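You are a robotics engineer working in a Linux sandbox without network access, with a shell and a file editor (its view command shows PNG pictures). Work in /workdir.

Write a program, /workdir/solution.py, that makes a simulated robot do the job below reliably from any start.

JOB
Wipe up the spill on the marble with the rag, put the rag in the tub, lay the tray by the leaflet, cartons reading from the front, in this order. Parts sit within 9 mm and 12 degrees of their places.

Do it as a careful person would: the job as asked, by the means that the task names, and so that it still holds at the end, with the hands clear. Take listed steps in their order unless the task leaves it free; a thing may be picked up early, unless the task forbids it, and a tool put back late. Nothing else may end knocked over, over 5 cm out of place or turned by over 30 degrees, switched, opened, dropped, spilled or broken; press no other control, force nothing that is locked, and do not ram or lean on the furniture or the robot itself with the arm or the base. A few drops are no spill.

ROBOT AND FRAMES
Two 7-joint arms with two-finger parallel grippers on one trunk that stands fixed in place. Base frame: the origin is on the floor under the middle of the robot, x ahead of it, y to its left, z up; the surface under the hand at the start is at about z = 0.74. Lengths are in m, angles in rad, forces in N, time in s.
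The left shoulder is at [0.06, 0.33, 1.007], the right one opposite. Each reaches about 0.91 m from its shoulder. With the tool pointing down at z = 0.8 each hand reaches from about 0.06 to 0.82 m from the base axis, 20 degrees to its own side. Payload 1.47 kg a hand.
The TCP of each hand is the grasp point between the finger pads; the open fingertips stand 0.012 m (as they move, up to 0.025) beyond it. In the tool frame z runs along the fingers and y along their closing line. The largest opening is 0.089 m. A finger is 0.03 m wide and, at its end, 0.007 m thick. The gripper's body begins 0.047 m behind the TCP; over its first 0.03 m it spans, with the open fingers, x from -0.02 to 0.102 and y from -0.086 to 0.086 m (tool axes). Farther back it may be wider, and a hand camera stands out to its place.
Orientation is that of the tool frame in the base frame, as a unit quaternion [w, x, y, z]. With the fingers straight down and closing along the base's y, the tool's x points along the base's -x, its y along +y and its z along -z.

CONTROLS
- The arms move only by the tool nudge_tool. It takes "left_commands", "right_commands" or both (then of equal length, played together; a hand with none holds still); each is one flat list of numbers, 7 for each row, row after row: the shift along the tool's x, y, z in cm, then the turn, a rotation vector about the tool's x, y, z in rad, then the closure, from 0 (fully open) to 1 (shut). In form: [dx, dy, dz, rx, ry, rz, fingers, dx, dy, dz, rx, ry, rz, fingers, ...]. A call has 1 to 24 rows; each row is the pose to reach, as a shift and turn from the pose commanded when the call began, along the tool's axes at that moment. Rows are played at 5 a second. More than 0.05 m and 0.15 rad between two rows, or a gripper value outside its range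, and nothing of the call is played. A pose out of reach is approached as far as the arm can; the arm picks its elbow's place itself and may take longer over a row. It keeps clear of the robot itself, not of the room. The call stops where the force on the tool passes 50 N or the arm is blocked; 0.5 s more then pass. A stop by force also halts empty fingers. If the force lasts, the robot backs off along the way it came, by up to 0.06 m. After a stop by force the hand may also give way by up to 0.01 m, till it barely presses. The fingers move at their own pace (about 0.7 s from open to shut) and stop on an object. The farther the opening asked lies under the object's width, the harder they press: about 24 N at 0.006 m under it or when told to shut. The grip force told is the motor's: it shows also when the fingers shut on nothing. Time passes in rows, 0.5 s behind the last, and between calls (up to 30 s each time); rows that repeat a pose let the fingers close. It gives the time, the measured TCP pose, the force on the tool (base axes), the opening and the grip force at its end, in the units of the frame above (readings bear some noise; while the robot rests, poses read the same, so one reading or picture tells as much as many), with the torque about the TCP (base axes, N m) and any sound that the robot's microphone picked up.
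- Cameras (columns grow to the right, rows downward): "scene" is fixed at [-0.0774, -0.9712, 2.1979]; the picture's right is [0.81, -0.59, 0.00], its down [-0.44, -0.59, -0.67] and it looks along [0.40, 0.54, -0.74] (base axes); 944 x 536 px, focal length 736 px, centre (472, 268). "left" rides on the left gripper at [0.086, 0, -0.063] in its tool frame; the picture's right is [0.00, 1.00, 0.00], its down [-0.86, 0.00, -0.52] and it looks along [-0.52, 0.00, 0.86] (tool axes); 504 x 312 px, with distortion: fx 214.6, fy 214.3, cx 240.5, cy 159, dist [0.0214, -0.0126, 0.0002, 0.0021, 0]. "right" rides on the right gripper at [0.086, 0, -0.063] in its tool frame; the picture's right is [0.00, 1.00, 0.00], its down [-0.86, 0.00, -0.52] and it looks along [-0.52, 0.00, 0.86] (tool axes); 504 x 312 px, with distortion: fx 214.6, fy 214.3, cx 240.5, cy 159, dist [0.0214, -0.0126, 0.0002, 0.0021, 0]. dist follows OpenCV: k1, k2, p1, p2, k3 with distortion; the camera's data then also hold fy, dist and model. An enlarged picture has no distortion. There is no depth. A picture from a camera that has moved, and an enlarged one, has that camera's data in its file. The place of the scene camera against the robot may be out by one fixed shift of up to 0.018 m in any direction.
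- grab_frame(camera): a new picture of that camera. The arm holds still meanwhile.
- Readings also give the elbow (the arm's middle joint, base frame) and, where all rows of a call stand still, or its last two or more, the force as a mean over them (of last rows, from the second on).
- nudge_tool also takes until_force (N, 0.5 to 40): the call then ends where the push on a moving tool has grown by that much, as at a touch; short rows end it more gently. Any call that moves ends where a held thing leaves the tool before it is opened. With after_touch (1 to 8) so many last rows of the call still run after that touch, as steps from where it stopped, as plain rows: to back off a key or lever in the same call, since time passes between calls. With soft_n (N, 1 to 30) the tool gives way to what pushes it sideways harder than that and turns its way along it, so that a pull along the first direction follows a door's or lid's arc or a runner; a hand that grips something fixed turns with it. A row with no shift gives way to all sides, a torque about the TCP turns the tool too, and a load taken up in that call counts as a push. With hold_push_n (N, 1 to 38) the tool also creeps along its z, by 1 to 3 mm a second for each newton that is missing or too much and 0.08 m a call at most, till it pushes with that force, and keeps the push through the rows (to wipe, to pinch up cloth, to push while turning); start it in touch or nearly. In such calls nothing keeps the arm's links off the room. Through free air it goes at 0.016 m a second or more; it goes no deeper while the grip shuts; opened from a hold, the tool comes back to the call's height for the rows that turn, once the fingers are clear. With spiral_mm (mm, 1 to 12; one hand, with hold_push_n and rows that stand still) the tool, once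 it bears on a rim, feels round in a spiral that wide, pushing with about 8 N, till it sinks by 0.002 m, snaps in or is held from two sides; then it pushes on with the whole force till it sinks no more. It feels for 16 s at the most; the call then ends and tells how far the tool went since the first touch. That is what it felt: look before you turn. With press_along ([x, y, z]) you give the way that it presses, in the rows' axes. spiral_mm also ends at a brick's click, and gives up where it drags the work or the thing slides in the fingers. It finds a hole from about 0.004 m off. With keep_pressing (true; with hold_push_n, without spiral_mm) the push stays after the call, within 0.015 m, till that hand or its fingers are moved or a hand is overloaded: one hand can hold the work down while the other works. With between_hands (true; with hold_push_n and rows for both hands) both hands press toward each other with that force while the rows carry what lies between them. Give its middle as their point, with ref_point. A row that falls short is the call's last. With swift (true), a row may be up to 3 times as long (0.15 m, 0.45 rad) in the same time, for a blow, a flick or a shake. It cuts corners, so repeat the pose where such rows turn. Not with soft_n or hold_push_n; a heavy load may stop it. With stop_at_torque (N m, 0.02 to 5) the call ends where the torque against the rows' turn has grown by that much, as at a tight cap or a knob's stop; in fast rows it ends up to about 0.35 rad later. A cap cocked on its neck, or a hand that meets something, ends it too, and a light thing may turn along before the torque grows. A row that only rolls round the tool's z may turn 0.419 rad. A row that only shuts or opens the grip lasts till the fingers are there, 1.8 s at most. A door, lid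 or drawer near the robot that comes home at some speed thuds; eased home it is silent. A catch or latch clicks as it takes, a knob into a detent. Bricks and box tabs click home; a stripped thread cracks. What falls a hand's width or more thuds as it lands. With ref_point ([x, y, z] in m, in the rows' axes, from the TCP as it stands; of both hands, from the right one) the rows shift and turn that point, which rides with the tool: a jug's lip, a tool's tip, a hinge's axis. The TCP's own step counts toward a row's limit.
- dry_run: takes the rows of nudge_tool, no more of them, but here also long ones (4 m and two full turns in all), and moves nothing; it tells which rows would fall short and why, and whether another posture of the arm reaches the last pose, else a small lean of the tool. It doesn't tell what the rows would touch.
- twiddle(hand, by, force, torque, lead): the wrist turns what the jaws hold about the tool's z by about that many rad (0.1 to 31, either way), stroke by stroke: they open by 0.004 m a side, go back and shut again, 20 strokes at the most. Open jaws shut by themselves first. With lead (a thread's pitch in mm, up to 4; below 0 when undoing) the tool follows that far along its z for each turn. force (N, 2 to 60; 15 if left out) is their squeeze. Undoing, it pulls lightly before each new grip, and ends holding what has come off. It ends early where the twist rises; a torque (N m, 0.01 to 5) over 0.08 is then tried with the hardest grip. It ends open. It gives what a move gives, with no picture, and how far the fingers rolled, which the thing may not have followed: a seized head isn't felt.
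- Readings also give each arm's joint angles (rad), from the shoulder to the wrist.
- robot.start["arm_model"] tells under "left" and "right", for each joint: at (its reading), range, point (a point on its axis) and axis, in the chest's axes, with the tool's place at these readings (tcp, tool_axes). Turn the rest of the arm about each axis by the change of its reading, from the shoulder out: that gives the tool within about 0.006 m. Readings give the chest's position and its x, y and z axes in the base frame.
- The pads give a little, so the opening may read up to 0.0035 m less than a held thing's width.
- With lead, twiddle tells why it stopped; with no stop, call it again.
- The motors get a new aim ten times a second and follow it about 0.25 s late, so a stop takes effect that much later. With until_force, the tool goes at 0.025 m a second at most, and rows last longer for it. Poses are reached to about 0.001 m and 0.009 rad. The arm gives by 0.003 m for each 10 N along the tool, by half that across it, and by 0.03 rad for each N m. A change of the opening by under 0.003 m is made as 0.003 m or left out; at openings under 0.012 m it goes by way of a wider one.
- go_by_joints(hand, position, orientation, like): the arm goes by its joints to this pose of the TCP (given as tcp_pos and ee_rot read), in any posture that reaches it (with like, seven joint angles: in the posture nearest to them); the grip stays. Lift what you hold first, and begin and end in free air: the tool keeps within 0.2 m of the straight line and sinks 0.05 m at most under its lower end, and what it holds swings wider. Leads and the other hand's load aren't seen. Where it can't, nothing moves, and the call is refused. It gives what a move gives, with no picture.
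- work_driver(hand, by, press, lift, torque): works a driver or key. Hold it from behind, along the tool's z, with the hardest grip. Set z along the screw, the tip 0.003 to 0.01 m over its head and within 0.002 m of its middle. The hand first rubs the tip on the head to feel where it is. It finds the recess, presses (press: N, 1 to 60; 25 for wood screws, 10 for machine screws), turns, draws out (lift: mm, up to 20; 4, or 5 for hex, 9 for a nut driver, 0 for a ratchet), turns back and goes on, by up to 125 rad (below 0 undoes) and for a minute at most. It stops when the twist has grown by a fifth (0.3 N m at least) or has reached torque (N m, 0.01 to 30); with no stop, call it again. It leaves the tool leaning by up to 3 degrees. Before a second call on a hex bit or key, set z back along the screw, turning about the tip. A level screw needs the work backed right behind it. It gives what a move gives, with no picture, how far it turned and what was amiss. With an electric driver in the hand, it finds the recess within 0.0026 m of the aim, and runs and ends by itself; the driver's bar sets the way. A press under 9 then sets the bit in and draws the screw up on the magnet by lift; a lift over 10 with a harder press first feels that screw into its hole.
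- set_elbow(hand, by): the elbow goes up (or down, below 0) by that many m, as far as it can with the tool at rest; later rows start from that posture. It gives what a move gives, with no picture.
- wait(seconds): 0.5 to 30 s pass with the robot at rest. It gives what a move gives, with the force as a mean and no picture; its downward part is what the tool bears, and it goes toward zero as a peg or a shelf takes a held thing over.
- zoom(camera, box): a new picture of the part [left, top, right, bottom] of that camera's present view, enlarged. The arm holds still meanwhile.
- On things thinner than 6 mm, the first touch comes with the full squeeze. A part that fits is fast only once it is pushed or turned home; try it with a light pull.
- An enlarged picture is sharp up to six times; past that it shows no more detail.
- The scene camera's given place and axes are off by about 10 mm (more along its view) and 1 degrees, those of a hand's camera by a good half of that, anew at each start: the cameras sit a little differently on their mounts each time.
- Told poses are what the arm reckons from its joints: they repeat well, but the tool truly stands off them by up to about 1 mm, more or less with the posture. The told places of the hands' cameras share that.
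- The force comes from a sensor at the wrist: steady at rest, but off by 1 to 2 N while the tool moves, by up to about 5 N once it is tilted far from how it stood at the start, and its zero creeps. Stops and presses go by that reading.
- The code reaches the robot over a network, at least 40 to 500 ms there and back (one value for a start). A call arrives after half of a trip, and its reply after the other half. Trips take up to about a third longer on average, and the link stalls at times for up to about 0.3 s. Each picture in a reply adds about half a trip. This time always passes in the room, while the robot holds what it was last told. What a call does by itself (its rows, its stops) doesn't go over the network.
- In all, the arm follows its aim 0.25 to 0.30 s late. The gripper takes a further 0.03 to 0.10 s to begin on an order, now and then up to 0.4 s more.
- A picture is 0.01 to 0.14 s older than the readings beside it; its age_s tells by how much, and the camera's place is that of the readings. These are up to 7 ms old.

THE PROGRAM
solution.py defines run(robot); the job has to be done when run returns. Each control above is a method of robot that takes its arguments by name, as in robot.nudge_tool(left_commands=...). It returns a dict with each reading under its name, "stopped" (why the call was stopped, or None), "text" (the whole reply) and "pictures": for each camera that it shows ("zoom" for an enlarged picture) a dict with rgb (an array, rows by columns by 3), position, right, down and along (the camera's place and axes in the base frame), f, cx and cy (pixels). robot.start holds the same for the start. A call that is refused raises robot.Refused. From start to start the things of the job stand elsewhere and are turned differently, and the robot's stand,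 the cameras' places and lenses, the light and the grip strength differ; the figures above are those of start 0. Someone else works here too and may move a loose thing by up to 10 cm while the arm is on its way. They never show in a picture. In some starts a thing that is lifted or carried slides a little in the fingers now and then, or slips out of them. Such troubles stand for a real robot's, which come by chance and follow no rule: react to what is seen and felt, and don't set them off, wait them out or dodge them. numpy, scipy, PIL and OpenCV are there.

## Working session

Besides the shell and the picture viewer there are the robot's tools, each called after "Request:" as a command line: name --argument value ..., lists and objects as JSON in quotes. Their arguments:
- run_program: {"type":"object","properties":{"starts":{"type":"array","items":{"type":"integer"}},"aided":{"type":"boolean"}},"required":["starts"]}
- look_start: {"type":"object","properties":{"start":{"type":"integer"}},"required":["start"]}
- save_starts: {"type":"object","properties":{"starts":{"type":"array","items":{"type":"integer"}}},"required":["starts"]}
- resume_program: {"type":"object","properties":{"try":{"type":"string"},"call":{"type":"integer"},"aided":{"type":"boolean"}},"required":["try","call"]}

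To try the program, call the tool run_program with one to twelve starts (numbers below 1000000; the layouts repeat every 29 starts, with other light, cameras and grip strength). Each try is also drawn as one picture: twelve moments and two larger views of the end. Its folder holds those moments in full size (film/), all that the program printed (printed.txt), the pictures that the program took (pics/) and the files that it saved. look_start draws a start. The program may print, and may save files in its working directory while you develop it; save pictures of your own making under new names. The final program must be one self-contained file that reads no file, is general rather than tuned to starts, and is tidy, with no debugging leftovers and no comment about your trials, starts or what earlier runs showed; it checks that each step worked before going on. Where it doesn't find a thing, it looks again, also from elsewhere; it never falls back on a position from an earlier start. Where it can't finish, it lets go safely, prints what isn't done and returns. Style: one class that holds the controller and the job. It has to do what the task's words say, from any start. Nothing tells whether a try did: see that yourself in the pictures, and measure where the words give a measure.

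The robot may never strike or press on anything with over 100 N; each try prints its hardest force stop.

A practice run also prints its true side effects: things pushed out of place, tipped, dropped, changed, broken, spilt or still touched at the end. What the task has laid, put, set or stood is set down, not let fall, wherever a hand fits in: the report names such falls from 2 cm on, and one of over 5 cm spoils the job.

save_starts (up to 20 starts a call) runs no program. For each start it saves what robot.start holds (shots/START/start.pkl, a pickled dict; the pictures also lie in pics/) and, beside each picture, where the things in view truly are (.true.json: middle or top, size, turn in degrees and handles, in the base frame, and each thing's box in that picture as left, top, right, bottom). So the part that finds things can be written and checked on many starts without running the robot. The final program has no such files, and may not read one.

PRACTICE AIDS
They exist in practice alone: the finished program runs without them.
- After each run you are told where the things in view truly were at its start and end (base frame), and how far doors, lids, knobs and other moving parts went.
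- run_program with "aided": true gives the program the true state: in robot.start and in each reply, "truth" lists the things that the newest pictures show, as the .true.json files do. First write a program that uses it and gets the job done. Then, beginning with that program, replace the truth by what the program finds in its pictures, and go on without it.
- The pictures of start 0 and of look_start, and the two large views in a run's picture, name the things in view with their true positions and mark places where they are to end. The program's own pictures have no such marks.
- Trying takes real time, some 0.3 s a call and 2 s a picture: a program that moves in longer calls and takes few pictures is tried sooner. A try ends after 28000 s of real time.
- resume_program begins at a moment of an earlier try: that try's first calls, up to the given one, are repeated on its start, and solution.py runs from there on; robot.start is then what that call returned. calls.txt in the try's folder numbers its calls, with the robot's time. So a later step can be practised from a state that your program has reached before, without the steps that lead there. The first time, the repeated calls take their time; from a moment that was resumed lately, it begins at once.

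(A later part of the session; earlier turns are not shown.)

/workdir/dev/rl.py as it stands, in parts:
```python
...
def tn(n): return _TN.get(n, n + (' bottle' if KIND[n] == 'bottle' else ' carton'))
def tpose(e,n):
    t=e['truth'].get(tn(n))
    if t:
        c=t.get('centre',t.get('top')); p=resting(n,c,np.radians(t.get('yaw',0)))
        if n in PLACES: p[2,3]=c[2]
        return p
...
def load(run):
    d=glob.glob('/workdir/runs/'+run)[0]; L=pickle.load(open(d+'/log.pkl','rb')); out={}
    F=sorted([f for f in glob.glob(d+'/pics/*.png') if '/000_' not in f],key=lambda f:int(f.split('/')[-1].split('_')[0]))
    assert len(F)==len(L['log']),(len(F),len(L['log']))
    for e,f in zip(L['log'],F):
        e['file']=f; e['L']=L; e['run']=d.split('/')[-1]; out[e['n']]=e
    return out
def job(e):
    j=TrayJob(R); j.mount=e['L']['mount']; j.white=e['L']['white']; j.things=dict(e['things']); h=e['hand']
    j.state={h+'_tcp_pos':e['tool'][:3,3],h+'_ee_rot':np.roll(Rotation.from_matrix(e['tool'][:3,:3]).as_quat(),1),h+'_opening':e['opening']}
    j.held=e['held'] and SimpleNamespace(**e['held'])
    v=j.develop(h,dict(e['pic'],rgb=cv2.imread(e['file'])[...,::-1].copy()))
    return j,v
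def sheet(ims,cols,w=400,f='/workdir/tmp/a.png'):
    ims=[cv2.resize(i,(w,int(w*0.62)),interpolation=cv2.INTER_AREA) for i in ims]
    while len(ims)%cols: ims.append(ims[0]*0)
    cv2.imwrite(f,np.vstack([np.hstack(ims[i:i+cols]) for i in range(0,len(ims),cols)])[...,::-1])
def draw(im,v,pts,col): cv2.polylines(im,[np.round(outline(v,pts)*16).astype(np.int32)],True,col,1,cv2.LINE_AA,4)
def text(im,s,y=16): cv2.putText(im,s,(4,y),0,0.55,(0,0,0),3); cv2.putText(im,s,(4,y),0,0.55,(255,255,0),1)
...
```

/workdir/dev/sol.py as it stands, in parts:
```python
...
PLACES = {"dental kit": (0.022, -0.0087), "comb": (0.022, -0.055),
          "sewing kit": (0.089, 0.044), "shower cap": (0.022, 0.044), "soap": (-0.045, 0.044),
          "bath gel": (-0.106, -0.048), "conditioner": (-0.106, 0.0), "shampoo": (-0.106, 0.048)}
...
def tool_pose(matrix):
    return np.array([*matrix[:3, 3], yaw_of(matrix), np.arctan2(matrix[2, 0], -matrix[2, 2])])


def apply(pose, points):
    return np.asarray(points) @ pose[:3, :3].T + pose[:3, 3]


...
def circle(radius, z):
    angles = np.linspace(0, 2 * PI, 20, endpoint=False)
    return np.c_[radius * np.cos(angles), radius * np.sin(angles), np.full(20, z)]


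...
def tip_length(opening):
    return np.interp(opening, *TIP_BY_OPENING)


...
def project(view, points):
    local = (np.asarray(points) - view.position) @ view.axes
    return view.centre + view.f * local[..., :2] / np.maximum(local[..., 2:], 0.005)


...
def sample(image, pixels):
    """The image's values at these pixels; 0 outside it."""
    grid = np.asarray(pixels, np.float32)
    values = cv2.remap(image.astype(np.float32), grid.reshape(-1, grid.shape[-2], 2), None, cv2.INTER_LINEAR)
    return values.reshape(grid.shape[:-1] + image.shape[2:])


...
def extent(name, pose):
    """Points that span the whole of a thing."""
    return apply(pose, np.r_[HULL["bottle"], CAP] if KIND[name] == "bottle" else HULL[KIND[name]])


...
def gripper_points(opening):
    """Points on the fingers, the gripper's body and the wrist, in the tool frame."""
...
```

```bash
cd /workdir && cat > tmp/fp.py <<'E'
import sys; sys.path.insert(0,'/workdir/dev')
from rl import *
E=load('013_start1')
print([(n,e['held'] and e['held']['name'],e['where'][-3:]) for n,e in E.items() if e['held']])
ims=[]
for n,e in E.items():
    if e['held']:
        j,v=job(e); im=(255*(v.rgb/255.)**0.7).astype(np.uint8)
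        h=j.held
        draw(im,v,extent(h.name,e['tool']@h.pose),(255,0,0))
        text(im,str(n)); ims.append(im)
sheet([ims[i] for i in (0,1,2,6,7,8,9,10,11,15,16,17)],3,504)
E
python tmp/fp.py
```

```text
[(56, 'dental kit', ['carry_out', 'put', 'snap']), (58, 'dental kit', ['carry_out', 'put', 'snap']), (62, 'dental kit', ['carry_out', 'put', 'snap']), (80, 'comb', ['carry_out', 'put', 'snap']), (83, 'comb', ['carry_out', 'put', 'snap']), (87, 'comb', ['carry_out', 'put', 'snap']), (107, 'sewing kit', ['carry_out', 'put', 'snap']), (110, 'sewing kit', ['carry_out', 'put', 'snap']), (114, 'sewing kit', ['carry_out', 'put', 'snap']), (133, 'shower cap', ['carry_out', 'put', 'snap']), (135, 'shower cap', ['carry_out', 'put', 'snap']), (139, 'shower cap', ['carry_out', 'put', 'snap']), (159, 'soap', ['carry_out', 'put', 'snap']), (162, 'soap', ['carry_out', 'put', 'snap']), (166, 'soap', ['carry_out', 'put', 'snap']), (187, 'bath gel', ['carry_out', 'put', 'snap']), (189, 'bath gel', ['carry_out', 'put', 'snap']), (193, 'bath gel', ['carry_out', 'put', 'snap']), (214, 'conditioner', ['carry_out', 'put', 'snap']), (216, 'conditioner', ['carry_out', 'put', 'snap']), (220, 'conditioner', ['carry_out', 'put', 'snap']), (244, 'shampoo', ['carry_out', 'put', 'snap']), (246, 'shampoo', ['carry_out', 'put', 'snap']), (250, 'shampoo', ['carry_out', 'put', 'snap'])]
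```

View /workdir/tmp/a.png

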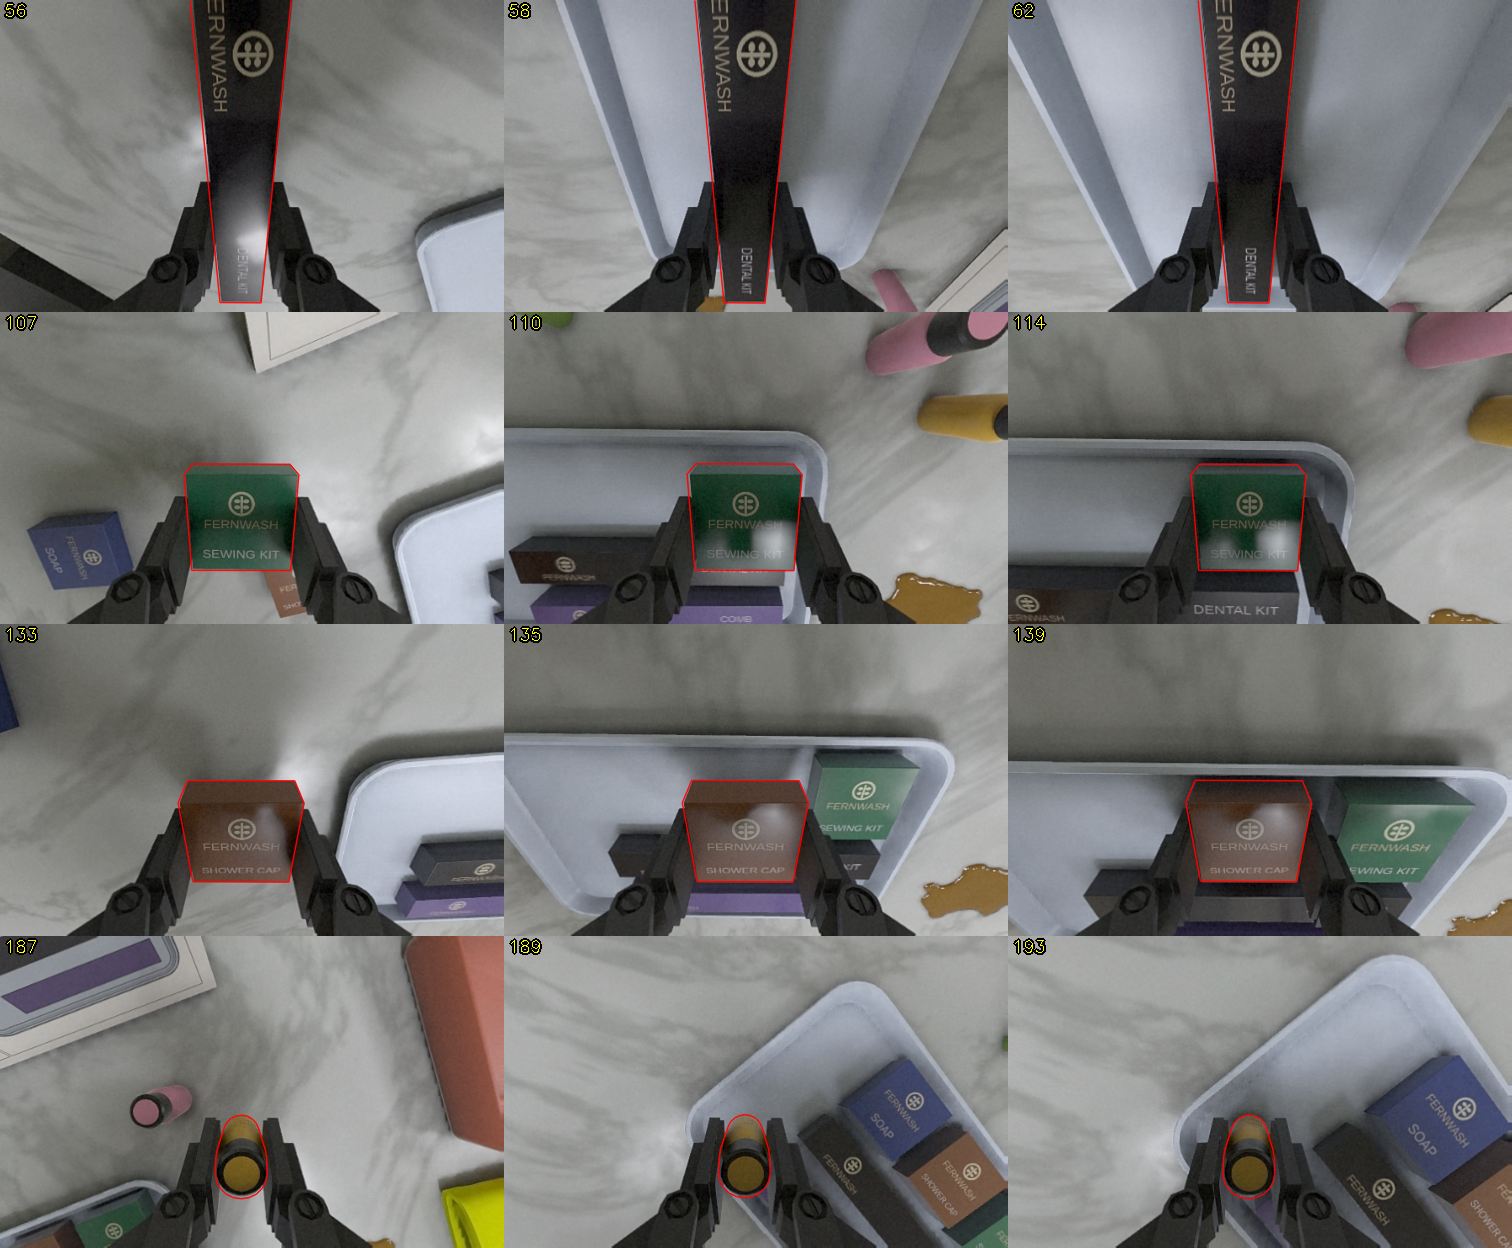

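```bash
cd /workdir && cat > tmp/fp.py <<'E'
import sys; sys.path.insert(0,'/workdir/dev')
from rl import *
E=load('013_start1')
ims=[]
for n in (107,187):
    e=E[n]; j,v=job(e)
    ys=np.arange(-0.07,0.07,0.0002); zs=np.arange(-0.04,0.035,0.0002)
    g=np.stack(np.broadcast_arrays(0.015,ys[None,:],zs[:,None]),-1)
    im=sample(v.rgb,project(v,apply(e['tool'],g))); im=(255*(im/255.)**0.6).astype(np.uint8)
    op=e['opening']; tip=tip_length(op)
    for z in np.arange(0,0.06,0.005):
        r=int((tip-z+0.04)/0.0002); 
        if r>=0: cv2.line(im,(0,r),(25,r),(255,0,0),1); cv2.putText(im,'%d'%(z*1000),(28,r+4),0,0.4,(255,0,0),1)
    P=gripper_points(op); P=P[abs(P[:,0]-0.015)<1e-4]
    for x,y,z in P: cv2.circle(im,(int((y+0.07)/0.0002),int((z+0.04)/0.0002)),2,(0,255,0),-1)
    print(op,tip); ims.append(im)
cv2.imwrite('tmp/a.png',cv2.resize(np.vstack(ims),None,fx=1.6,fy=1.6)[...,::-1])
E
python tmp/fp.py
```

```text
0.0507 0.022654374999999997
0.0228 0.025342857142857143
```

View /workdir/tmp/a.png

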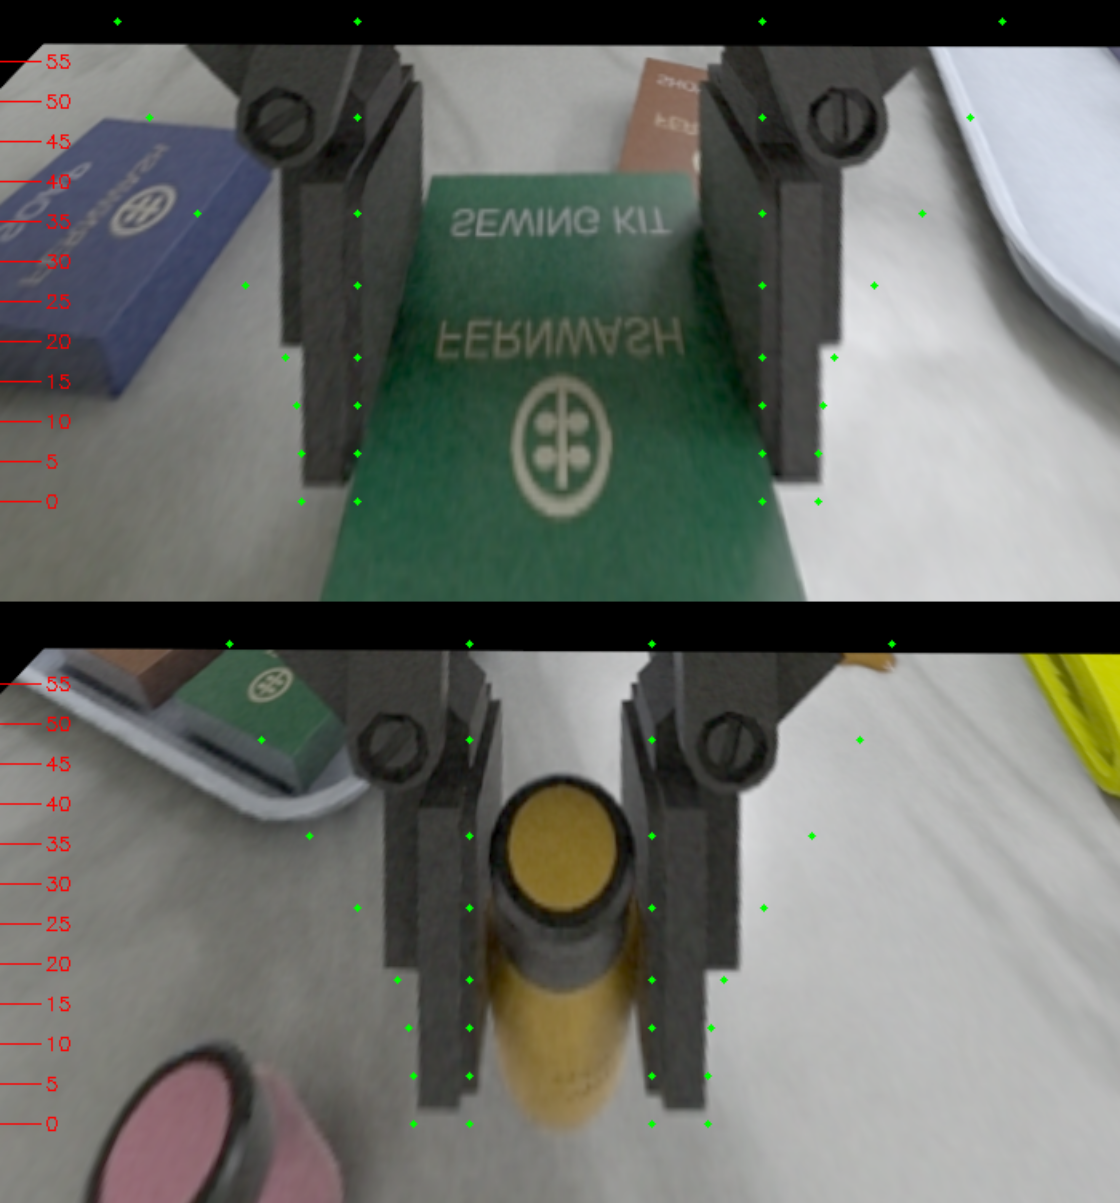

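```bash
cd /workdir && cat > tmp/mv.py <<'E'
import sys; sys.path.insert(0,'/workdir/dev')
from rl import *
for run in sys.argv[1:]:
    L=pickle.load(open(glob.glob('/workdir/runs/'+run)[0]+'/log.pkl','rb'))['log']; last={}
    print(run)
    for e in L:
        for n in list(PLACES)+['tray','tub']:
            p=tpose(e,n)
            if p is None: continue
            if n in last and not (e['held'] and e['held']['name']==n):
                d=p[:3,3]-last[n][1][:3,3]
                if 0.0012<np.linalg.norm(d[:2])<0.15 and not last[n][2]: print('  ',n,last[n][0],'->',e['n'],(d*1000).round(0),'held',e['held'] and e['held']['name'],e['where'][-3:],'tool',tool_pose(e['tool']).round(3),'thing',p[:2,3].round(3), 'op',e['opening'])
            last[n]=(e['n'],p,e['held'] and e['held']['name']==n)
E
python tmp/mv.py 013_start1 013_start0 013_start8 013_start9 013_start21 | cut -c1-220; grep -h TRUE runs/013_*/printed.txt
```

```text
013_start1
   dental kit 87 -> 92 [-2.  0.  0.] held None ['look_at', 'views_of', 'snap'] tool [0.53  0.186 0.93  2.838 0.395] thing [0.609 0.179] op 0.0888
   tray 87 -> 92 [-2.  0.  0.] held None ['look_at', 'views_of', 'snap'] tool [0.53  0.186 0.93  2.838 0.395] thing [0.615 0.202] op 0.0888
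   sewing kit 139 -> 144 [ 0. -4.  0.] held None ['look_at', 'views_of', 'snap'] tool [0.625 0.189 0.899 2.895 0.401] thing [0.667 0.111] op 0.0888
013_start0
013_start8
   tray 46 -> 55 [  2. -20.   0.] held None ['look_at', 'views_of', 'snap'] tool [ 0.536  0.048  0.975 -2.474  0.396] thing [0.562 0.062] op 0.0887
   shower cap 137 -> 140 [-12.  81.   0.] held None ['pick', 'pick', 'snap'] tool [ 6.670e-01  3.240e-01  7.850e-01 -1.605e+00  1.000e-03] thing [0.655 0.406] op 0.0701
   shower cap 189 -> 194 [ 0. -2.  0.] held None ['look_at', 'views_of', 'snap'] tool [0.574 0.117 0.9   2.743 0.399] thing [0.605 0.033] op 0.0887
013_start9
   comb 86 -> 89 [40. 30.  0.] held None ['pick', 'pick', 'snap'] tool [ 0.573  0.417  0.789  1.365 -0.003] thing [0.611 0.434] op 0.0456
   sewing kit 159 -> 164 [ 0. -3.  0.] held None ['look_at', 'views_of', 'snap'] tool [0.55  0.125 0.9   2.741 0.392] thing [0.587 0.041] op 0.0887
013_start21
   comb 70 -> 73 [-38.  83.   0.] held None ['pick', 'pick', 'snap'] tool [0.592 0.386 0.789 1.765 0.003] thing [0.557 0.455] op 0.0444
   sewing kit 144 -> 149 [ 0. -3.  0.] held None ['look_at', 'views_of', 'snap'] tool [0.651 0.094 0.9   2.762 0.401] thing [0.696 0.009] op 0.0888
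TRUE -80.0 dental 3,1 0 t0 | comb 3,2 0 t0 | sewing 3,2 0 t0 | shower 3,2 0 t0 | soap 2,3 0 t0 | bath g 2,2  t0 | condit 3,3  t0 | shampo 3,2  t0
TRUE -87.0 dental 1,2 0 t0 | comb 1,1 0 t0 | sewing 5,4 0 t0 | shower 2,4 0 t0 | soap 0,2 0 t0 | bath g 0,2  t0 | condit 1,3  t0 | shampo 1,3  t0
TRUE 82.0 dental -0,4 0 t0 | comb 0,4 -1 t0 | sewing 2,4 0 t0 | shower 0,5 -1 t0 | soap -0,5 0 t0 | bath g 0,4  t0 | condit 0,5  t0 | shampo 75,6  t0
TRUE -82.0 dental -1,-0 -1 t0 | comb -1,-1 0 t0 | sewing 4,-1 1 t0 | shower 0,0 0 t0 | soap 1,2 0 t0 | bath g -1,1  t0 | condit 0,2  t0 | shampo -0,1  t0
TRUE 86.0 dental 1,1 0 t0 | comb 1,0 0 t0 | sewing 1,-1 -1 t0 | shower 4,1 0 t0 | soap 2,0 0 t0 | bath g 1,3  t0 | condit 1,1  t0 | shampo 0,2  t0
TRUE -89.0 dental 2,-2 0 t0 | comb 1,-1 0 t0 | sewing 4,-1 1 t0 | shower 2,-1 0 t0 | soap -0,-0 0 t0 | bath g 0,-1  t0 | condit -0,-3  t0 | shampo 2,-1  t0
```

```bash
cd /workdir && sed -n 130,146p runs/013_start1/calls.txt | cut -c1-400; python dev/rl.py 013_start1:sew:139,144,145 013_start21:sew:144,149
```

```text
130 176.5 s nudge_tool
131 177.9 s nudge_tool
132 179.4 s nudge_tool
133 179.5 s grab_frame
134 182.3 s nudge_tool
135 182.4 s grab_frame
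136 183.7 s nudge_tool
137 185.2 s nudge_tool
138 186.8 s nudge_tool
139 186.9 s grab_frame
140 188.4 s nudge_tool
141 190.3 s nudge_tool
142 192.4 s nudge_tool
143 193.2 s nudge_tool
144 193.4 s grab_frame
145 194.3 s zoom
146 197.7 s nudge_tool
```

```bash
cd /workdir && cat > solution.py <<'E'
import numpy as np
def run(robot):
    def show(tag,r):
        p=robot.grab_frame(camera='left')
        T={t['name']:t for t in p['truth']}
        print(tag,r['left_opening'],r['left_finger_force'],r['left_tcp_pos'],r['left_wrist_force'],[(n[:4],T[n]['centre'],T[n].get('yaw')) for n in ('sewing kit carton','shower cap carton') if n in T])
    show('start',robot.start)
    c=1-0.057/0.0887
    show('open',robot.nudge_tool(left_commands=[0,0,0,0,0,0,c]))
    show('wait',robot.wait(seconds=1))
    for k in range(3):
        show('up',robot.nudge_tool(left_commands=[0.6*np.sin(0.45),0,-0.6*np.cos(0.45),0,0,0,c]))
E
```

```text
(no output)
```

Request:
resume_program --try "013_start1" --call 139 --aided true

```text
start 1: the program ran to its end; ended at 194 s after 11 calls; force stops 0; side effects: none; picture: runs/014_start1/film.png
truly, at the start (base frame, m): rag middle [0.558, -0.202, 0.751], its own corners [[0.521, -0.137, 0.743], [0.513, -0.154, 0.745], [0.494, -0.154, 0.743], [0.511, -0.141, 0.758]], 30% lying open; tub top [0.728, -0.25, 0.744], turned -90.0 degrees; guest tray middle [0.617, 0.202, 0.748], turned -87.0 degrees; dental kit carton middle [0.44, 0.47, 0.749], turned -119.0 degrees; comb carton middle [0.572, 0.536, 0.749], turned -62.0 degrees; soap carton middle [0.754, 0.559, 0.749], turned 164.0 degrees; shower cap carton middle [0.674, 0.414, 0.749], turned -93.0 degrees; sewing kit carton middle [0.757, 0.433, 0.749], turned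 -111.0 degrees; shampoo bottle middle [0.77, 0.229, 0.769], turned 53.0 degrees; conditioner bottle middle [0.756, 0.037, 0.769], turned 91.0 degrees; bath gel bottle middle [0.723, -0.004, 0.769], turned 18.0 degrees; tub middle [0.728, -0.25, 0.76], turned -90.0 degrees
truly, at the end (base frame, m): rag middle [0.558, -0.202, 0.751], its own corners [[0.521, -0.137, 0.743], [0.513, -0.154, 0.745], [0.494, -0.154, 0.743], [0.511, -0.141, 0.758]], 30% lying open; guest tray middle [0.615, 0.202, 0.748], turned -87.0 degrees; dental kit carton middle [0.609, 0.179, 0.752], turned -87.0 degrees; comb carton middle [0.561, 0.176, 0.752], turned -87.0 degrees; soap carton middle [0.754, 0.559, 0.749], turned 164.0 degrees; shower cap carton middle [0.664, 0.181, 0.752], turned -87.0 degrees; sewing kit carton middle [0.668, 0.111, 0.752], turned -87.0 degrees; shampoo bottle middle [0.77, 0.229, 0.769], turned 53.0 degrees; leaflet middle [0.919, 0.188, 0.873], turned -90.0 degrees; tub middle [0.728, -0.25, 0.76], turned -90.0 degrees
start 0.0507 19.8 [0.6631, 0.1801, 0.7706] [0.0, -0.2, 0.8] [('sewi', [0.667, 0.115, 0.752], -87.0), ('show', [0.664, 0.181, 0.752], -87.0)]
open 0.0573 0.0 [0.663, 0.1801, 0.7704] [0.3, -0.2, 0.1] [('sewi', [0.668, 0.111, 0.752], -87.0), ('show', [0.664, 0.181, 0.752], -87.0)]
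wait 0.0573 0.1 [0.6631, 0.18, 0.7705] [0.3, -0.1, -0.1] [('sewi', [0.668, 0.111, 0.752], -87.0), ('show', [0.664, 0.181, 0.752], -87.0)]
up 0.0573 0.0 [0.6654, 0.1801, 0.7762] [0.4, -0.5, -0.1] [('sewi', [0.668, 0.111, 0.752], -87.0), ('show', [0.664, 0.181, 0.752], -87.0)]
up 0.0573 0.1 [0.6682, 0.1808, 0.7813] [0.0, -0.1, 0.2] [('sewi', [0.668, 0.111, 0.752], -87.0), ('show', [0.664, 0.181, 0.752], -87.0)]
up 0.0573 0.1 [0.6706, 0.1806, 0.7868] [0.5, -0.1, -0.2] [('sewi', [0.668, 0.111, 0.752], -87.0), ('show', [0.664, 0.181, 0.752], -87.0)]
```

```bash
cd /workdir && cat > solution.py <<'E'
import numpy as np
def run(robot):
    def show(tag,r):
        p=robot.grab_frame(camera='left')
        T={t['name']:t for t in p['truth']}
        print(tag,r['time_s'],r['left_opening'],r['left_finger_force'],[T[n]['centre'][1] for n in ('sewing kit carton','shower cap carton') if n in T])
    def jaws(*ws):
        show(ws,robot.nudge_tool(left_commands=[x for w in ws for x in [0,0,0,0,0,0,1-w/0.0887]]))
    show('start',robot.start)
    jaws(0.0505); jaws(0.054); jaws(0.044); jaws(0.054); jaws(0.044); jaws(0.0555); jaws(0.044); jaws(0.053); jaws(0.057); jaws(0.060); jaws(0.063); jaws(0.066);jaws(0.069)
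E
```

```text
(no output)
```

Request:
resume_program --try "013_start1" --call 139 --aided true

```text
start 1: the program ran to its end; ended at 205 s after 27 calls; force stops 0; side effects: none; picture: runs/015_start1/film.png
truly, at the start (base frame, m): rag middle [0.558, -0.202, 0.751], its own corners [[0.521, -0.137, 0.743], [0.513, -0.154, 0.745], [0.494, -0.154, 0.743], [0.511, -0.141, 0.758]], 30% lying open; tub top [0.728, -0.25, 0.744], turned -90.0 degrees; guest tray middle [0.617, 0.202, 0.748], turned -87.0 degrees; dental kit carton middle [0.44, 0.47, 0.749], turned -119.0 degrees; comb carton middle [0.572, 0.536, 0.749], turned -62.0 degrees; soap carton middle [0.754, 0.559, 0.749], turned 164.0 degrees; shower cap carton middle [0.674, 0.414, 0.749], turned -93.0 degrees; sewing kit carton middle [0.757, 0.433, 0.749], turned -111.0 degrees; shampoo bottle middle [0.77, 0.229, 0.769], turned 53.0 degrees; conditioner bottle middle [0.756, 0.037, 0.769], turned 91.0 degrees; bath gel bottle middle [0.723, -0.004, 0.769], turned 18.0 degrees; tub middle [0.728, -0.25, 0.76], turned -90.0 degrees
truly, at the end (base frame, m): rag middle [0.558, -0.202, 0.751], its own corners [[0.521, -0.137, 0.743], [0.513, -0.154, 0.745], [0.494, -0.154, 0.743], [0.511, -0.141, 0.758]], 30% lying open; guest tray middle [0.615, 0.202, 0.748], turned -87.0 degrees; dental kit carton middle [0.609, 0.179, 0.752], turned -87.0 degrees; comb carton middle [0.561, 0.176, 0.752], turned -87.0 degrees; soap carton middle [0.754, 0.559, 0.749], turned 164.0 degrees; shower cap carton middle [0.664, 0.181, 0.752], turned -87.0 degrees; sewing kit carton middle [0.668, 0.107, 0.752], turned -87.0 degrees; shampoo bottle middle [0.77, 0.229, 0.769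], turned 53.0 degrees; leaflet middle [0.919, 0.188, 0.873], turned -90.0 degrees; tub middle [0.728, -0.25, 0.76], turned -90.0 degrees
start 186.9 0.0507 19.6 [0.115, 0.181]
(0.0505,) 188.6 0.0516 3.1 [0.111, 0.181]
(0.054,) 190.2 0.0543 0.0 [0.111, 0.181]
(0.044,) 191.4 0.0507 16.9 [0.111, 0.181]
(0.054,) 193.0 0.054 0.0 [0.111, 0.181]
(0.044,) 194.2 0.0507 19.9 [0.111, 0.181]
(0.0555,) 195.5 0.0561 0.1 [0.111, 0.181]
(0.044,) 196.7 0.0507 19.6 [0.111, 0.181]
(0.053,) 198.3 0.0531 0.1 [0.111, 0.181]
(0.057,) 199.3 0.0573 0.1 [0.111, 0.181]
(0.06,) 200.3 0.06 0.1 [0.111, 0.181]
(0.063,) 201.9 0.0633 0.0 [0.11, 0.181]
(0.066,) 203.5 0.066 0.1 [0.108, 0.181]
(0.069,) 205.2 0.0693 0.0 [0.107, 0.181]
```

```bash
cd /workdir
for s in 0 8 14 21; do echo == $s; grep -A1 -E '^\[[^]]*\] pick |picked' runs/013_start$s/spy.txt | grep -E 'pick' | sed -E 's/^\[[^]]*\] //' | tr -s ' ' | cut -c1-130; done; grep -h STOP runs/013*/spy.txt | cut -c1-160; python - <<'E'
import pickle
s=pickle.load(open('/workdir/shots/0/start.pkl','rb'))
for h in ('left','right'):
    m=s['arm_model'][h]
    print(h,{k:v for k,v in m.items() if k!='joints'} if isinstance(m,dict) else m)
    if isinstance(m,dict) and 'joints' in m:
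        for j in m['joints']: print(j)
E
```

```text
== 0
pick dental kit left [ 0.459 0.419 0.77 1.358 -0. ] -> [ 0.594 0.086 0.773 1.744 -0. ] cost 0.4
 picked True 0.0275 [0.634, 0.283, -0.815, 2.457, 0.412, 0.525, -2.304]
pick comb left [ 0.56 0.398 0.77 1.646 -0. ] -> [ 0.548 0.078 0.773 1.744 -0. ] cost 2.0
 picked True 0.0272 [1.962, -0.873, -2.0, 2.032, -1.014, 0.956, -0.977]
pick sewing kit left [ 0.676 0.436 0.771 -2.481 0.25 ] -> [ 0.655 0.014 0.774 -2.968 0.25 ] cost 0.2
 picked True 0.0508 [2.377, -0.829, -2.4, 1.721, -0.995, 0.756, 1.147]
pick shower cap left [ 0.659 0.342 0.771 -2.85 0.25 ] -> [ 0.643 0.08 0.774 -2.968 0.25 ] cost 0.7
 picked True 0.0508 [2.265, -0.93, -2.128, 1.847, -1.236, 0.812, 1.031]
pick soap left [ 0.769 0.478 0.772 -2.68 0.45 ] -> [ 0.413 0.053 0.772 -2.356 0.45 ] cost 0.4
 picked True 0.052 [2.332, -1.148, -2.215, 1.398, -1.405, 0.785, 1.014]
pick soap left [ 0.419 0.059 0.768 0.775 -0. ] -> [ 0.637 0.147 0.77 -2.968 -0. ] cost 1.2
 picked True 0.052 [2.47, -1.237, -1.691, 2.21, -1.365, 1.279, -0.88]
pick bath gel left [ 0.673 -0.09 0.786 2.443 0.45 ] -> [0.532 0.198 0.789 2.093 0.45 ] cost 0.3
 picked True 0.0225 [3.039, -1.328, -1.97, 1.311, -1.456, 0.853, 0.529]
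pick conditioner left [ 0.58 -0.107 0.787 3.142 0.25 ] -> [ 0.579 0.198 0.79 -2.794 0.25 ] cost 0.1
 picked True 0.0227 [0.623, 0.812, 0.155, 1.449, -0.426, 0.74, 1.016]
pick shampoo left [ 0.664 -0.159 0.784 2.443 0.65 ] -> [0.632 0.218 0.787 1.395 0.65 ] cost 0.7
 picked True 0.0227 [0.572, 0.991, 0.115, 1.379, -0.297, 0.129, 0.188]
== 8
pick tray right [ 0.526 0.16 0.774 -2.81 0.25 ] -> [] cost 0.0
 picked True 0.0071 [0.504, 0.852, 0.433, 1.496, -0.682, 0.723, 0.927]
pick dental kit left [ 0.522 0.442 0.77 1.778 -0. ] -> [ 0.553 0.055 0.773 1.494 -0. ] cost 0.2
 picked True 0.0273 [0.253, 0.398, -0.485, 2.213, 0.333, 0.597, -1.841]
pick comb left [ 0.596 0.346 0.77 1.573 -0. ] -> [ 0.507 0.058 0.773 1.494 -0. ] cost 2.0
 picked True 0.0273 [0.438, 0.564, -0.496, 1.965, 0.403, 0.703, -1.871]
pick sewing kit left [ 0.655 0.446 0.771 -2.975 0.25 ] -> [ 0.594 -0.031 0.774 3.065 0.25 ] cost 0.2
 picked True 0.0508 [0.302, 0.679, -0.52, 1.873, 0.663, 0.496, -0.473]
pick shower cap left [ 0.667 0.324 0.767 -1.601 -0. ] -> [ 0.604 0.036 0.77 1.494 -0. ] cost 2.7
 picked False 0.0701 [0.693, 0.771, -0.941, 1.525, 0.653, 1.182, 1.173]
pick shower cap left [ 0.654 0.406 0.767 -1.622 -0. ] -> [ 0.604 0.036 0.77 1.494 -0. ] cost 2.6
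 picked True 0.0521 [0.515, 0.899, -0.822, 1.621, 0.77, 0.972, 0.939]
pick soap left [ 0.739 0.4 0.771 -3.008 0.25 ] -> [0.604 0.103 0.774 3.065 0.25 ] cost 0.9
 picked True 0.0521 [0.278, 0.883, -0.483, 1.496, 0.579, 0.648, -0.302]
pick bath gel left [0.747 0.271 0.787 3.142 0.25 ] -> [0.521 0.174 0.79 1.843 0.25 ] cost 0.1
 picked True 0.0223 [0.473, 0.876, -0.504, 1.464, 0.546, 0.684, -0.223]
pick conditioner left [0.794 0.233 0.787 3.142 0.25 ] -> [ 0.566 0.166 0.79 -3.044 0.25 ] cost 0.7
 picked True 0.0223 [0.227, 1.007, -0.145, 1.122, 0.12, 0.775, 0.084]
pick shampoo right [ 0.659 -0.183 0.787 3.142 0.25 ] -> [ 0.614 0.161 0.79 -2.695 0.25 ] cost 0.6
 picked True 0.0229 [-0.161, 0.642, 0.447, 1.833, -0.616, 0.546, 0.677]
== 14
pick tray right [ 0.616 0.175 0.775 -2.667 0.45 ] -> [] cost 0.0
 picked True 0.007 [0.562, 0.988, 0.269, 1.288, -0.665, 0.517, 0.707]
pick dental kit left [ 0.563 0.419 0.77 -1.784 -0. ] -> [ 0.641 0.053 0.773 -1.713 -0. ] cost 0.4
 picked True 0.0273 [0.019, 0.449, -0.199, 2.077, 0.154, 0.625, 1.061]
pick comb left [ 0.643 0.389 0.77 1.476 -0. ] -> [ 0.599 0.09 0.773 1.428 -0. ] cost 2.1
 picked True 0.0273 [-0.195, 0.644, 0.108, 1.735, -0.099, 0.766, -1.705]
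pick sewing kit left [ 0.719 0.435 0.771 -2.896 0.25 ] -> [ 0.68 -0.005 0.774 2.999 0.25 ] cost 0.3
 picked True 0.0507 [-0.052, 0.761, -0.119, 1.616, 0.112, 0.527, 0.021]
pick shower cap left [0.713 0.344 0.771 3.01 0.25 ] -> [0.689 0.061 0.774 2.999 0.25 ] cost 1.0
 picked True 0.0511 [-0.016, 0.714, -0.014, 1.691, 0.106, 0.49, -0.258]
pick soap left [0.815 0.358 0.772 3.041 0.45 ] -> [0.695 0.128 0.775 2.999 0.45 ] cost 1.4
 picked True 0.0519 [-0.058, 0.967, 0.017, 1.325, 0.129, 0.4, -0.258]
pick bath gel left [ 0.706 -0.095 0.784 2.443 0.65 ] -> [ 0.614 0.193 0.787 -2.412 0.65 ] cost 0.5
 picked True 0.0226 [0.487, 0.97, 0.122, 1.41, 0.049, 0.124, -0.222]
pick conditioner left [ 0.588 -0.107 0.787 2.793 0.25 ] -> [ 0.665 0.193 0.79 -3.11 0.25 ] cost 0.1
 picked True 0.0226 [1.159, 0.897, -0.59, 1.477, 0.553, 0.691, 0.063]
pick shampoo right [ 0.66 -0.206 0.777 2.793 1.1 ] -> [ 0.714 0.167 0.78 -1.713 1.1 ] cost 3.1
 picked True 0.0226 [0.438, 0.618, -0.08, 2.032, -2.138, 0.738, 2.707]
pick shampoo left [ 0.711 0.112 0.79 3.142 -0. ] -> [ 0.717 0.187 0.79 -3.11 -0. ] cost 2.8
 picked False 0.0885 [0.635, 0.981, -0.646, 0.948, 0.532, 1.358, 0.112]
pick shampoo left [ 0.708 0.113 0.79 3.142 -0. ] -> [ 0.717 0.187 0.79 -3.11 -0. ] cost 2.3
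 picked False 0.0885 [0.654, 0.958, -0.658, 0.998, 0.543, 1.333, 0.096]
pick shampoo left [ 0.708 0.113 0.79 3.142 -0. ] -> [ 0.717 0.187 0.79 -3.11 -0. ] cost 2.3
 picked False 0.0885 [0.651, 0.969, -0.661, 0.976, 0.543, 1.351, 0.11]
pick shampoo left [ 0.708 0.113 0.79 3.142 -0. ] -> [ 0.717 0.187 0.79 -3.11 -0. ] cost 2.3
 picked False 0.0885 [0.667, 0.958, -0.672, 1.004, 0.546, 1.332, 0.096]
pick shampoo left [ 0.708 0.113 0.79 3.142 -0. ] -> [ 0.717 0.187 0.79 -3.11 -0. ] cost 2.3
 picked False 0.0885 [0.663, 0.965, -0.677, 0.993, 0.559, 1.342, 0.087]
pick shampoo left [ 0.708 0.113 0.79 3.142 -0. ] -> [ 0.717 0.187 0.79 -3.11 -0. ] cost 2.3
 picked False 0.0885 [0.654, 0.979, -0.681, 0.969, 0.565, 1.36, 0.091]
pick shampoo left [ 0.708 0.113 0.79 3.142 -0. ] -> [ 0.717 0.187 0.79 -3.11 -0. ] cost 2.3
 picked False 0.0885 [0.661, 0.972, -0.688, 0.984, 0.571, 1.351, 0.091]
pick shampoo left [ 0.708 0.113 0.79 3.142 -0. ] -> [ 0.717 0.187 0.79 -3.11 -0. ] cost 2.3
 picked False 0.0885 [0.66, 0.976, -0.688, 0.977, 0.569, 1.354, 0.087]
pick shampoo left [ 0.708 0.113 0.79 3.142 -0. ] -> [ 0.717 0.187 0.79 -3.11 -0. ] cost 2.3
 picked False 0.0885 [0.668, 0.977, -0.7, 0.981, 0.572, 1.356, 0.087]
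== 21
pick dental kit left [ 0.434 0.421 0.77 2.185 -0. ] -> [ 0.632 0.087 0.773 1.705 -0. ] cost 0.0
 picked True 0.0276 [0.391, 0.157, -0.602, 2.555, 0.199, 0.466, -1.342]
pick comb left [ 0.592 0.386 0.77 1.767 -0. ] -> [ 0.586 0.081 0.773 1.705 -0. ] cost 2.0
 picked False 0.0444 [0.56, 0.405, -0.742, 1.897, 0.326, 0.965, -1.707]
pick comb left [ 0.554 0.469 0.77 1.778 -0. ] -> [ 0.586 0.081 0.773 1.705 -0. ] cost 2.0
 picked True 0.0271 [0.389, 0.572, -0.691, 2.04, 0.55, 0.719, -2.011]
pick sewing kit left [ 0.681 0.409 0.772 -2.807 0.45 ] -> [ 0.686 0.012 0.775 -3.007 0.45 ] cost 0.3
 picked True 0.0512 [0.527, 0.756, -0.613, 1.915, 0.976, 0.25, -0.44]
pick shower cap left [ 0.678 0.311 0.771 -2.965 0.25 ] -> [ 0.681 0.079 0.774 -3.007 0.25 ] cost 0.9
 picked True 0.0512 [0.709, 0.806, -0.737, 1.805, 0.824, 0.578, -0.305]
pick soap left [ 0.777 0.357 0.772 -2.523 0.45 ] -> [ 0.668 0.144 0.775 -3.007 0.45 ] cost 1.0
 picked True 0.052 [0.637, 1.14, -0.873, 1.415, 0.813, 0.59, 0.269]
pick bath gel left [0.775 0.196 0.786 3.142 0.45 ] -> [0.575 0.201 0.789 2.054 0.45 ] cost 0.3
 picked True 0.0223 [0.707, 1.004, -0.661, 1.44, 0.831, 0.496, -0.244]
pick conditioner left [ 0.629 -0.102 0.787 2.443 0.25 ] -> [ 0.622 0.199 0.79 -2.833 0.25 ] cost 0.4
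 picked True 0.0228 [0.73, 0.888, -0.117, 1.33, 0.157, 0.688, -0.141]
pick shampoo left [ 0.689 -0.147 0.784 2.443 0.65 ] -> [0.676 0.217 0.787 1.356 0.65 ] cost 0.9
 picked True 0.0228 [0.695, 1.031, -0.044, 1.288, 0.286, 0.18, -0.284]
left {'at': [0.71401, -0.12793, -0.20298, 2.01498, -0.02618, 1.25018, -2.61922], 'range': [[-3.05433, 3.05433], [-2.02458, 2.05949], [-3.05433, 3.05433], [-0.05236, 3.15905], [-3.05433, 3.05433], [-1.65806, 3.10669], [-3.05433, 3.05433]], 'point': [[0.06, 0.33, 0.0], [0.06, 0.33, 0.0], [0.0317, 0.3545, 0.2906], [0.0772, 0.3291, 0.2972], [0.3814, 0.1569, 0.2634], [0.3814, 0.1569, 0.2634], [0.4474, 0.1189, 0.1666]], 'axis': [[0.0, 0.0, -1.0], [0.6548, 0.7558, 0.0], [0.0964, -0.0836, -0.9918], [0.4903, 0.8712, -0.0257], [-0.8236, 0.4728, 0.3134], [0.4976, 0.8674, -0.0009], [-0.0012, 0.0017, 1.0]], 'slides': [False, False, False, False, False, False, False], 'tcp': [0.4476, 0.1187, 0.0168], 'tool_axes': [[-1.0, -0.0015, -0.0012], [-0.0015, 1.0, -0.0017], [0.0012, -0.0017, -1.0]]}
right {'at': [1.46416, -0.46949, -0.86987, 2.07747, -0.35989, 1.39138, -2.42269], 'range': [[-3.05433, 3.05433], [-2.02458, 2.05949], [-3.05433, 3.05433], [-0.05236, 3.15905], [-3.05433, 3.05433], [-1.65806, 3.10669], [-3.05433, 3.05433]], 'point': [[0.06, -0.33, 0.0], [0.06, -0.33, 0.0], [0.0459, -0.4618, 0.2613], [0.089, -0.4361, 0.2766], [0.3705, -0.2264, 0.2872], [0.3705, -0.2264, 0.2872], [0.4279, -0.1764, 0.1902]], 'axis': [[0.0, 0.0, 1.0], [-0.9943, 0.1064, 0.0], [-0.0481, -0.4499, 0.8918], [-0.5687, 0.7463, 0.3458], [0.7413, 0.6472, -0.1776], [-0.6578, 0.7532, -0.0009], [0.0013, 0.0, -1.0]], 'slides': [False, False, False, False, False, False, False], 'tcp': [0.4281, -0.1765, 0.0404], 'tool_axes': [[-1.0, 0.001, -0.0013], [0.001, 1.0, 0.0], [0.0013, 0.0, -1.0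]]}
```

```bash
cd /workdir && cat > tmp/inh.py <<'E'
import sys; sys.path.insert(0,'/workdir/dev')
from rl import *
for run in sys.argv[1:]:
  for d in sorted(glob.glob('/workdir/runs/'+run)):
    L=pickle.load(open(d+'/log.pkl','rb'))['log']; out={}
    for e in L:
        h=e['held']
        if h and h['name'] in PLACES:
            t=e['truth'].get(tn(h['name']))
            p=apply(np.linalg.inv(e['tool']),t['centre'])-h['pose'][:3,3]
            out.setdefault(h['name'][:5],[]).append('%.0f,%.0f,%.0f/%s'%(*p*1000,t['tilt']))
    print(d[-12:],' | '.join(k+' '+' '.join(v) for k,v in out.items()))
E
python tmp/inh.py '013_*' '012_*'; ls dev
```

```text
s/013_start0 denta 0,1,1/0 -1,0,0/0 0,1,0/0 | comb 1,0,0/1 1,1,-0/0 1,0,0/0 | sewin 0,0,-0/0 -0,0,0/1 -0,0,1/1 | showe -1,-0,1/1 1,-0,0/0 0,-0,1/0 | soap -1,-0,1/1 -1,-0,-0/1 -0,0,1/1 1,-0,1/0 1,-0,-1/0 1,-1,0/0 | bath  -1,0,0/0 -1,0,1/0 -0,0,1/0 | condi 0,-1,-0/0 0,-0,0/0 0,-0,-0/0 | shamp 0,0,-1/0 1,0,-0/0 1,1,-0/0
s/013_start1 denta 0,-1,0/0 1,-1,1/1 1,-0,1/0 | comb -1,1,1/0 -1,0,-0/0 -1,0,1/0 | sewin -0,-0,1/1 0,-1,1/1 0,-1,1/0 | showe 1,-1,0/0 1,-1,-0/1 1,-1,0/1 | soap -0,-0,-1/0 1,-0,-0/0 1,0,-0/0 | bath  -0,-1,1/0 2,-1,-0/0 1,-1,-0/0 | condi 1,0,0/0 1,-1,1/0 1,-1,1/0 | shamp 1,-1,1/0 0,-0,1/0 0,-1,0/0
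/013_start14 denta 0,-0,1/0 0,0,1/0 1,0,1/0 | comb -0,0,1/0 -0,-0,0/0 -1,0,1/0 | sewin 0,-1,0/0 1,-1,0/1 0,-1,-0/1 | showe 0,-1,2/0 0,-1,1/0 0,-1,1/0 | soap 0,-0,1/0 0,-1,1/0 0,-0,2/0 | bath  0,-1,1/0 1,-1,2/0 0,-1,1/0 | condi 1,-1,1/0 2,-0,0/0 1,-0,0/0 | shamp -2,-1,-3/0
/013_start21 denta 0,0,1/0 -0,-0,1/0 -0,0,1/0 | comb -1,0,1/0 -0,0,0/0 -0,0,0/0 | sewin 0,1,0/0 -1,0,1/3 -1,0,2/3 | showe -1,0,0/0 -0,-0,-0/0 -0,-0,0/0 | soap 1,0,1/1 -1,1,1/1 1,-0,1/1 | bath  0,1,0/0 0,-0,1/1 0,0,0/1 | condi 1,-0,0/0 1,1,1/1 1,1,1/0 | shamp -0,0,-0/0 -1,-0,0/0 -0,0,0/0
s/013_start8 denta -0,-0,0/0 -0,-0,0/0 -1,-0,-0/0 | comb 0,-0,-1/0 -0,-1,0/0 -0,-0,-0/0 | sewin 0,0,0/1 -0,-1,1/1 -0,1,1/1 | showe -0,-1,0/1 0,-0,-0/0 -0,-1,0/1 | soap -1,-1,1/0 -0,-0,1/1 -0,0,1/0 | bath  1,0,0/0 1,-1,-0/0 0,-1,0/0 | condi -0,-0,-0/0 -0,0,-0/0 -0,-0,0/0 | shamp 0,-1,1/1 0,-0,1/1 1,-0,1/1
s/013_start9 denta -0,0,-0/1 -0,1,1/1 -1,0,1/0 | comb 0,-0,1/1 -0,1,1/0 -1,0,1/0 | sewin 1,-1,1/0 1,-1,0/0 2,0,0/0 | showe 1,0,0/0 1,-0,1/0 1,0,1/0 | soap 1,-0,1/1 2,-0,1/1 1,-0,1/1 | bath  1,0,1/0 -0,-0,2/0 1,0,2/1 | condi -0,-1,-0/0 1,-1,1/0 1,-1,1/0 | shamp 1,-1,0/1 1,0,0/1 0,-1,1/1
s/012_start0 bath  -1,1,0/0 -1,-0,0/0 -1,1,-1/0 -1,-0,-1/0 | condi -1,-0,0/0 -1,-0,0/0 -1,-1,0/1 | shamp -1,1,-0/0 -0,0,-0/1 -1,0,-1/0
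s/012_start1 
s/012_start9 shamp 3,-1,0/0 4,0,1/0 3,-0,1/0
base.py
cal.py
data.py
e1.py
e2.py
e3.py
e4.py
e5.py
e6.py
e7.py
rl.py
sol.py
spy.py
```

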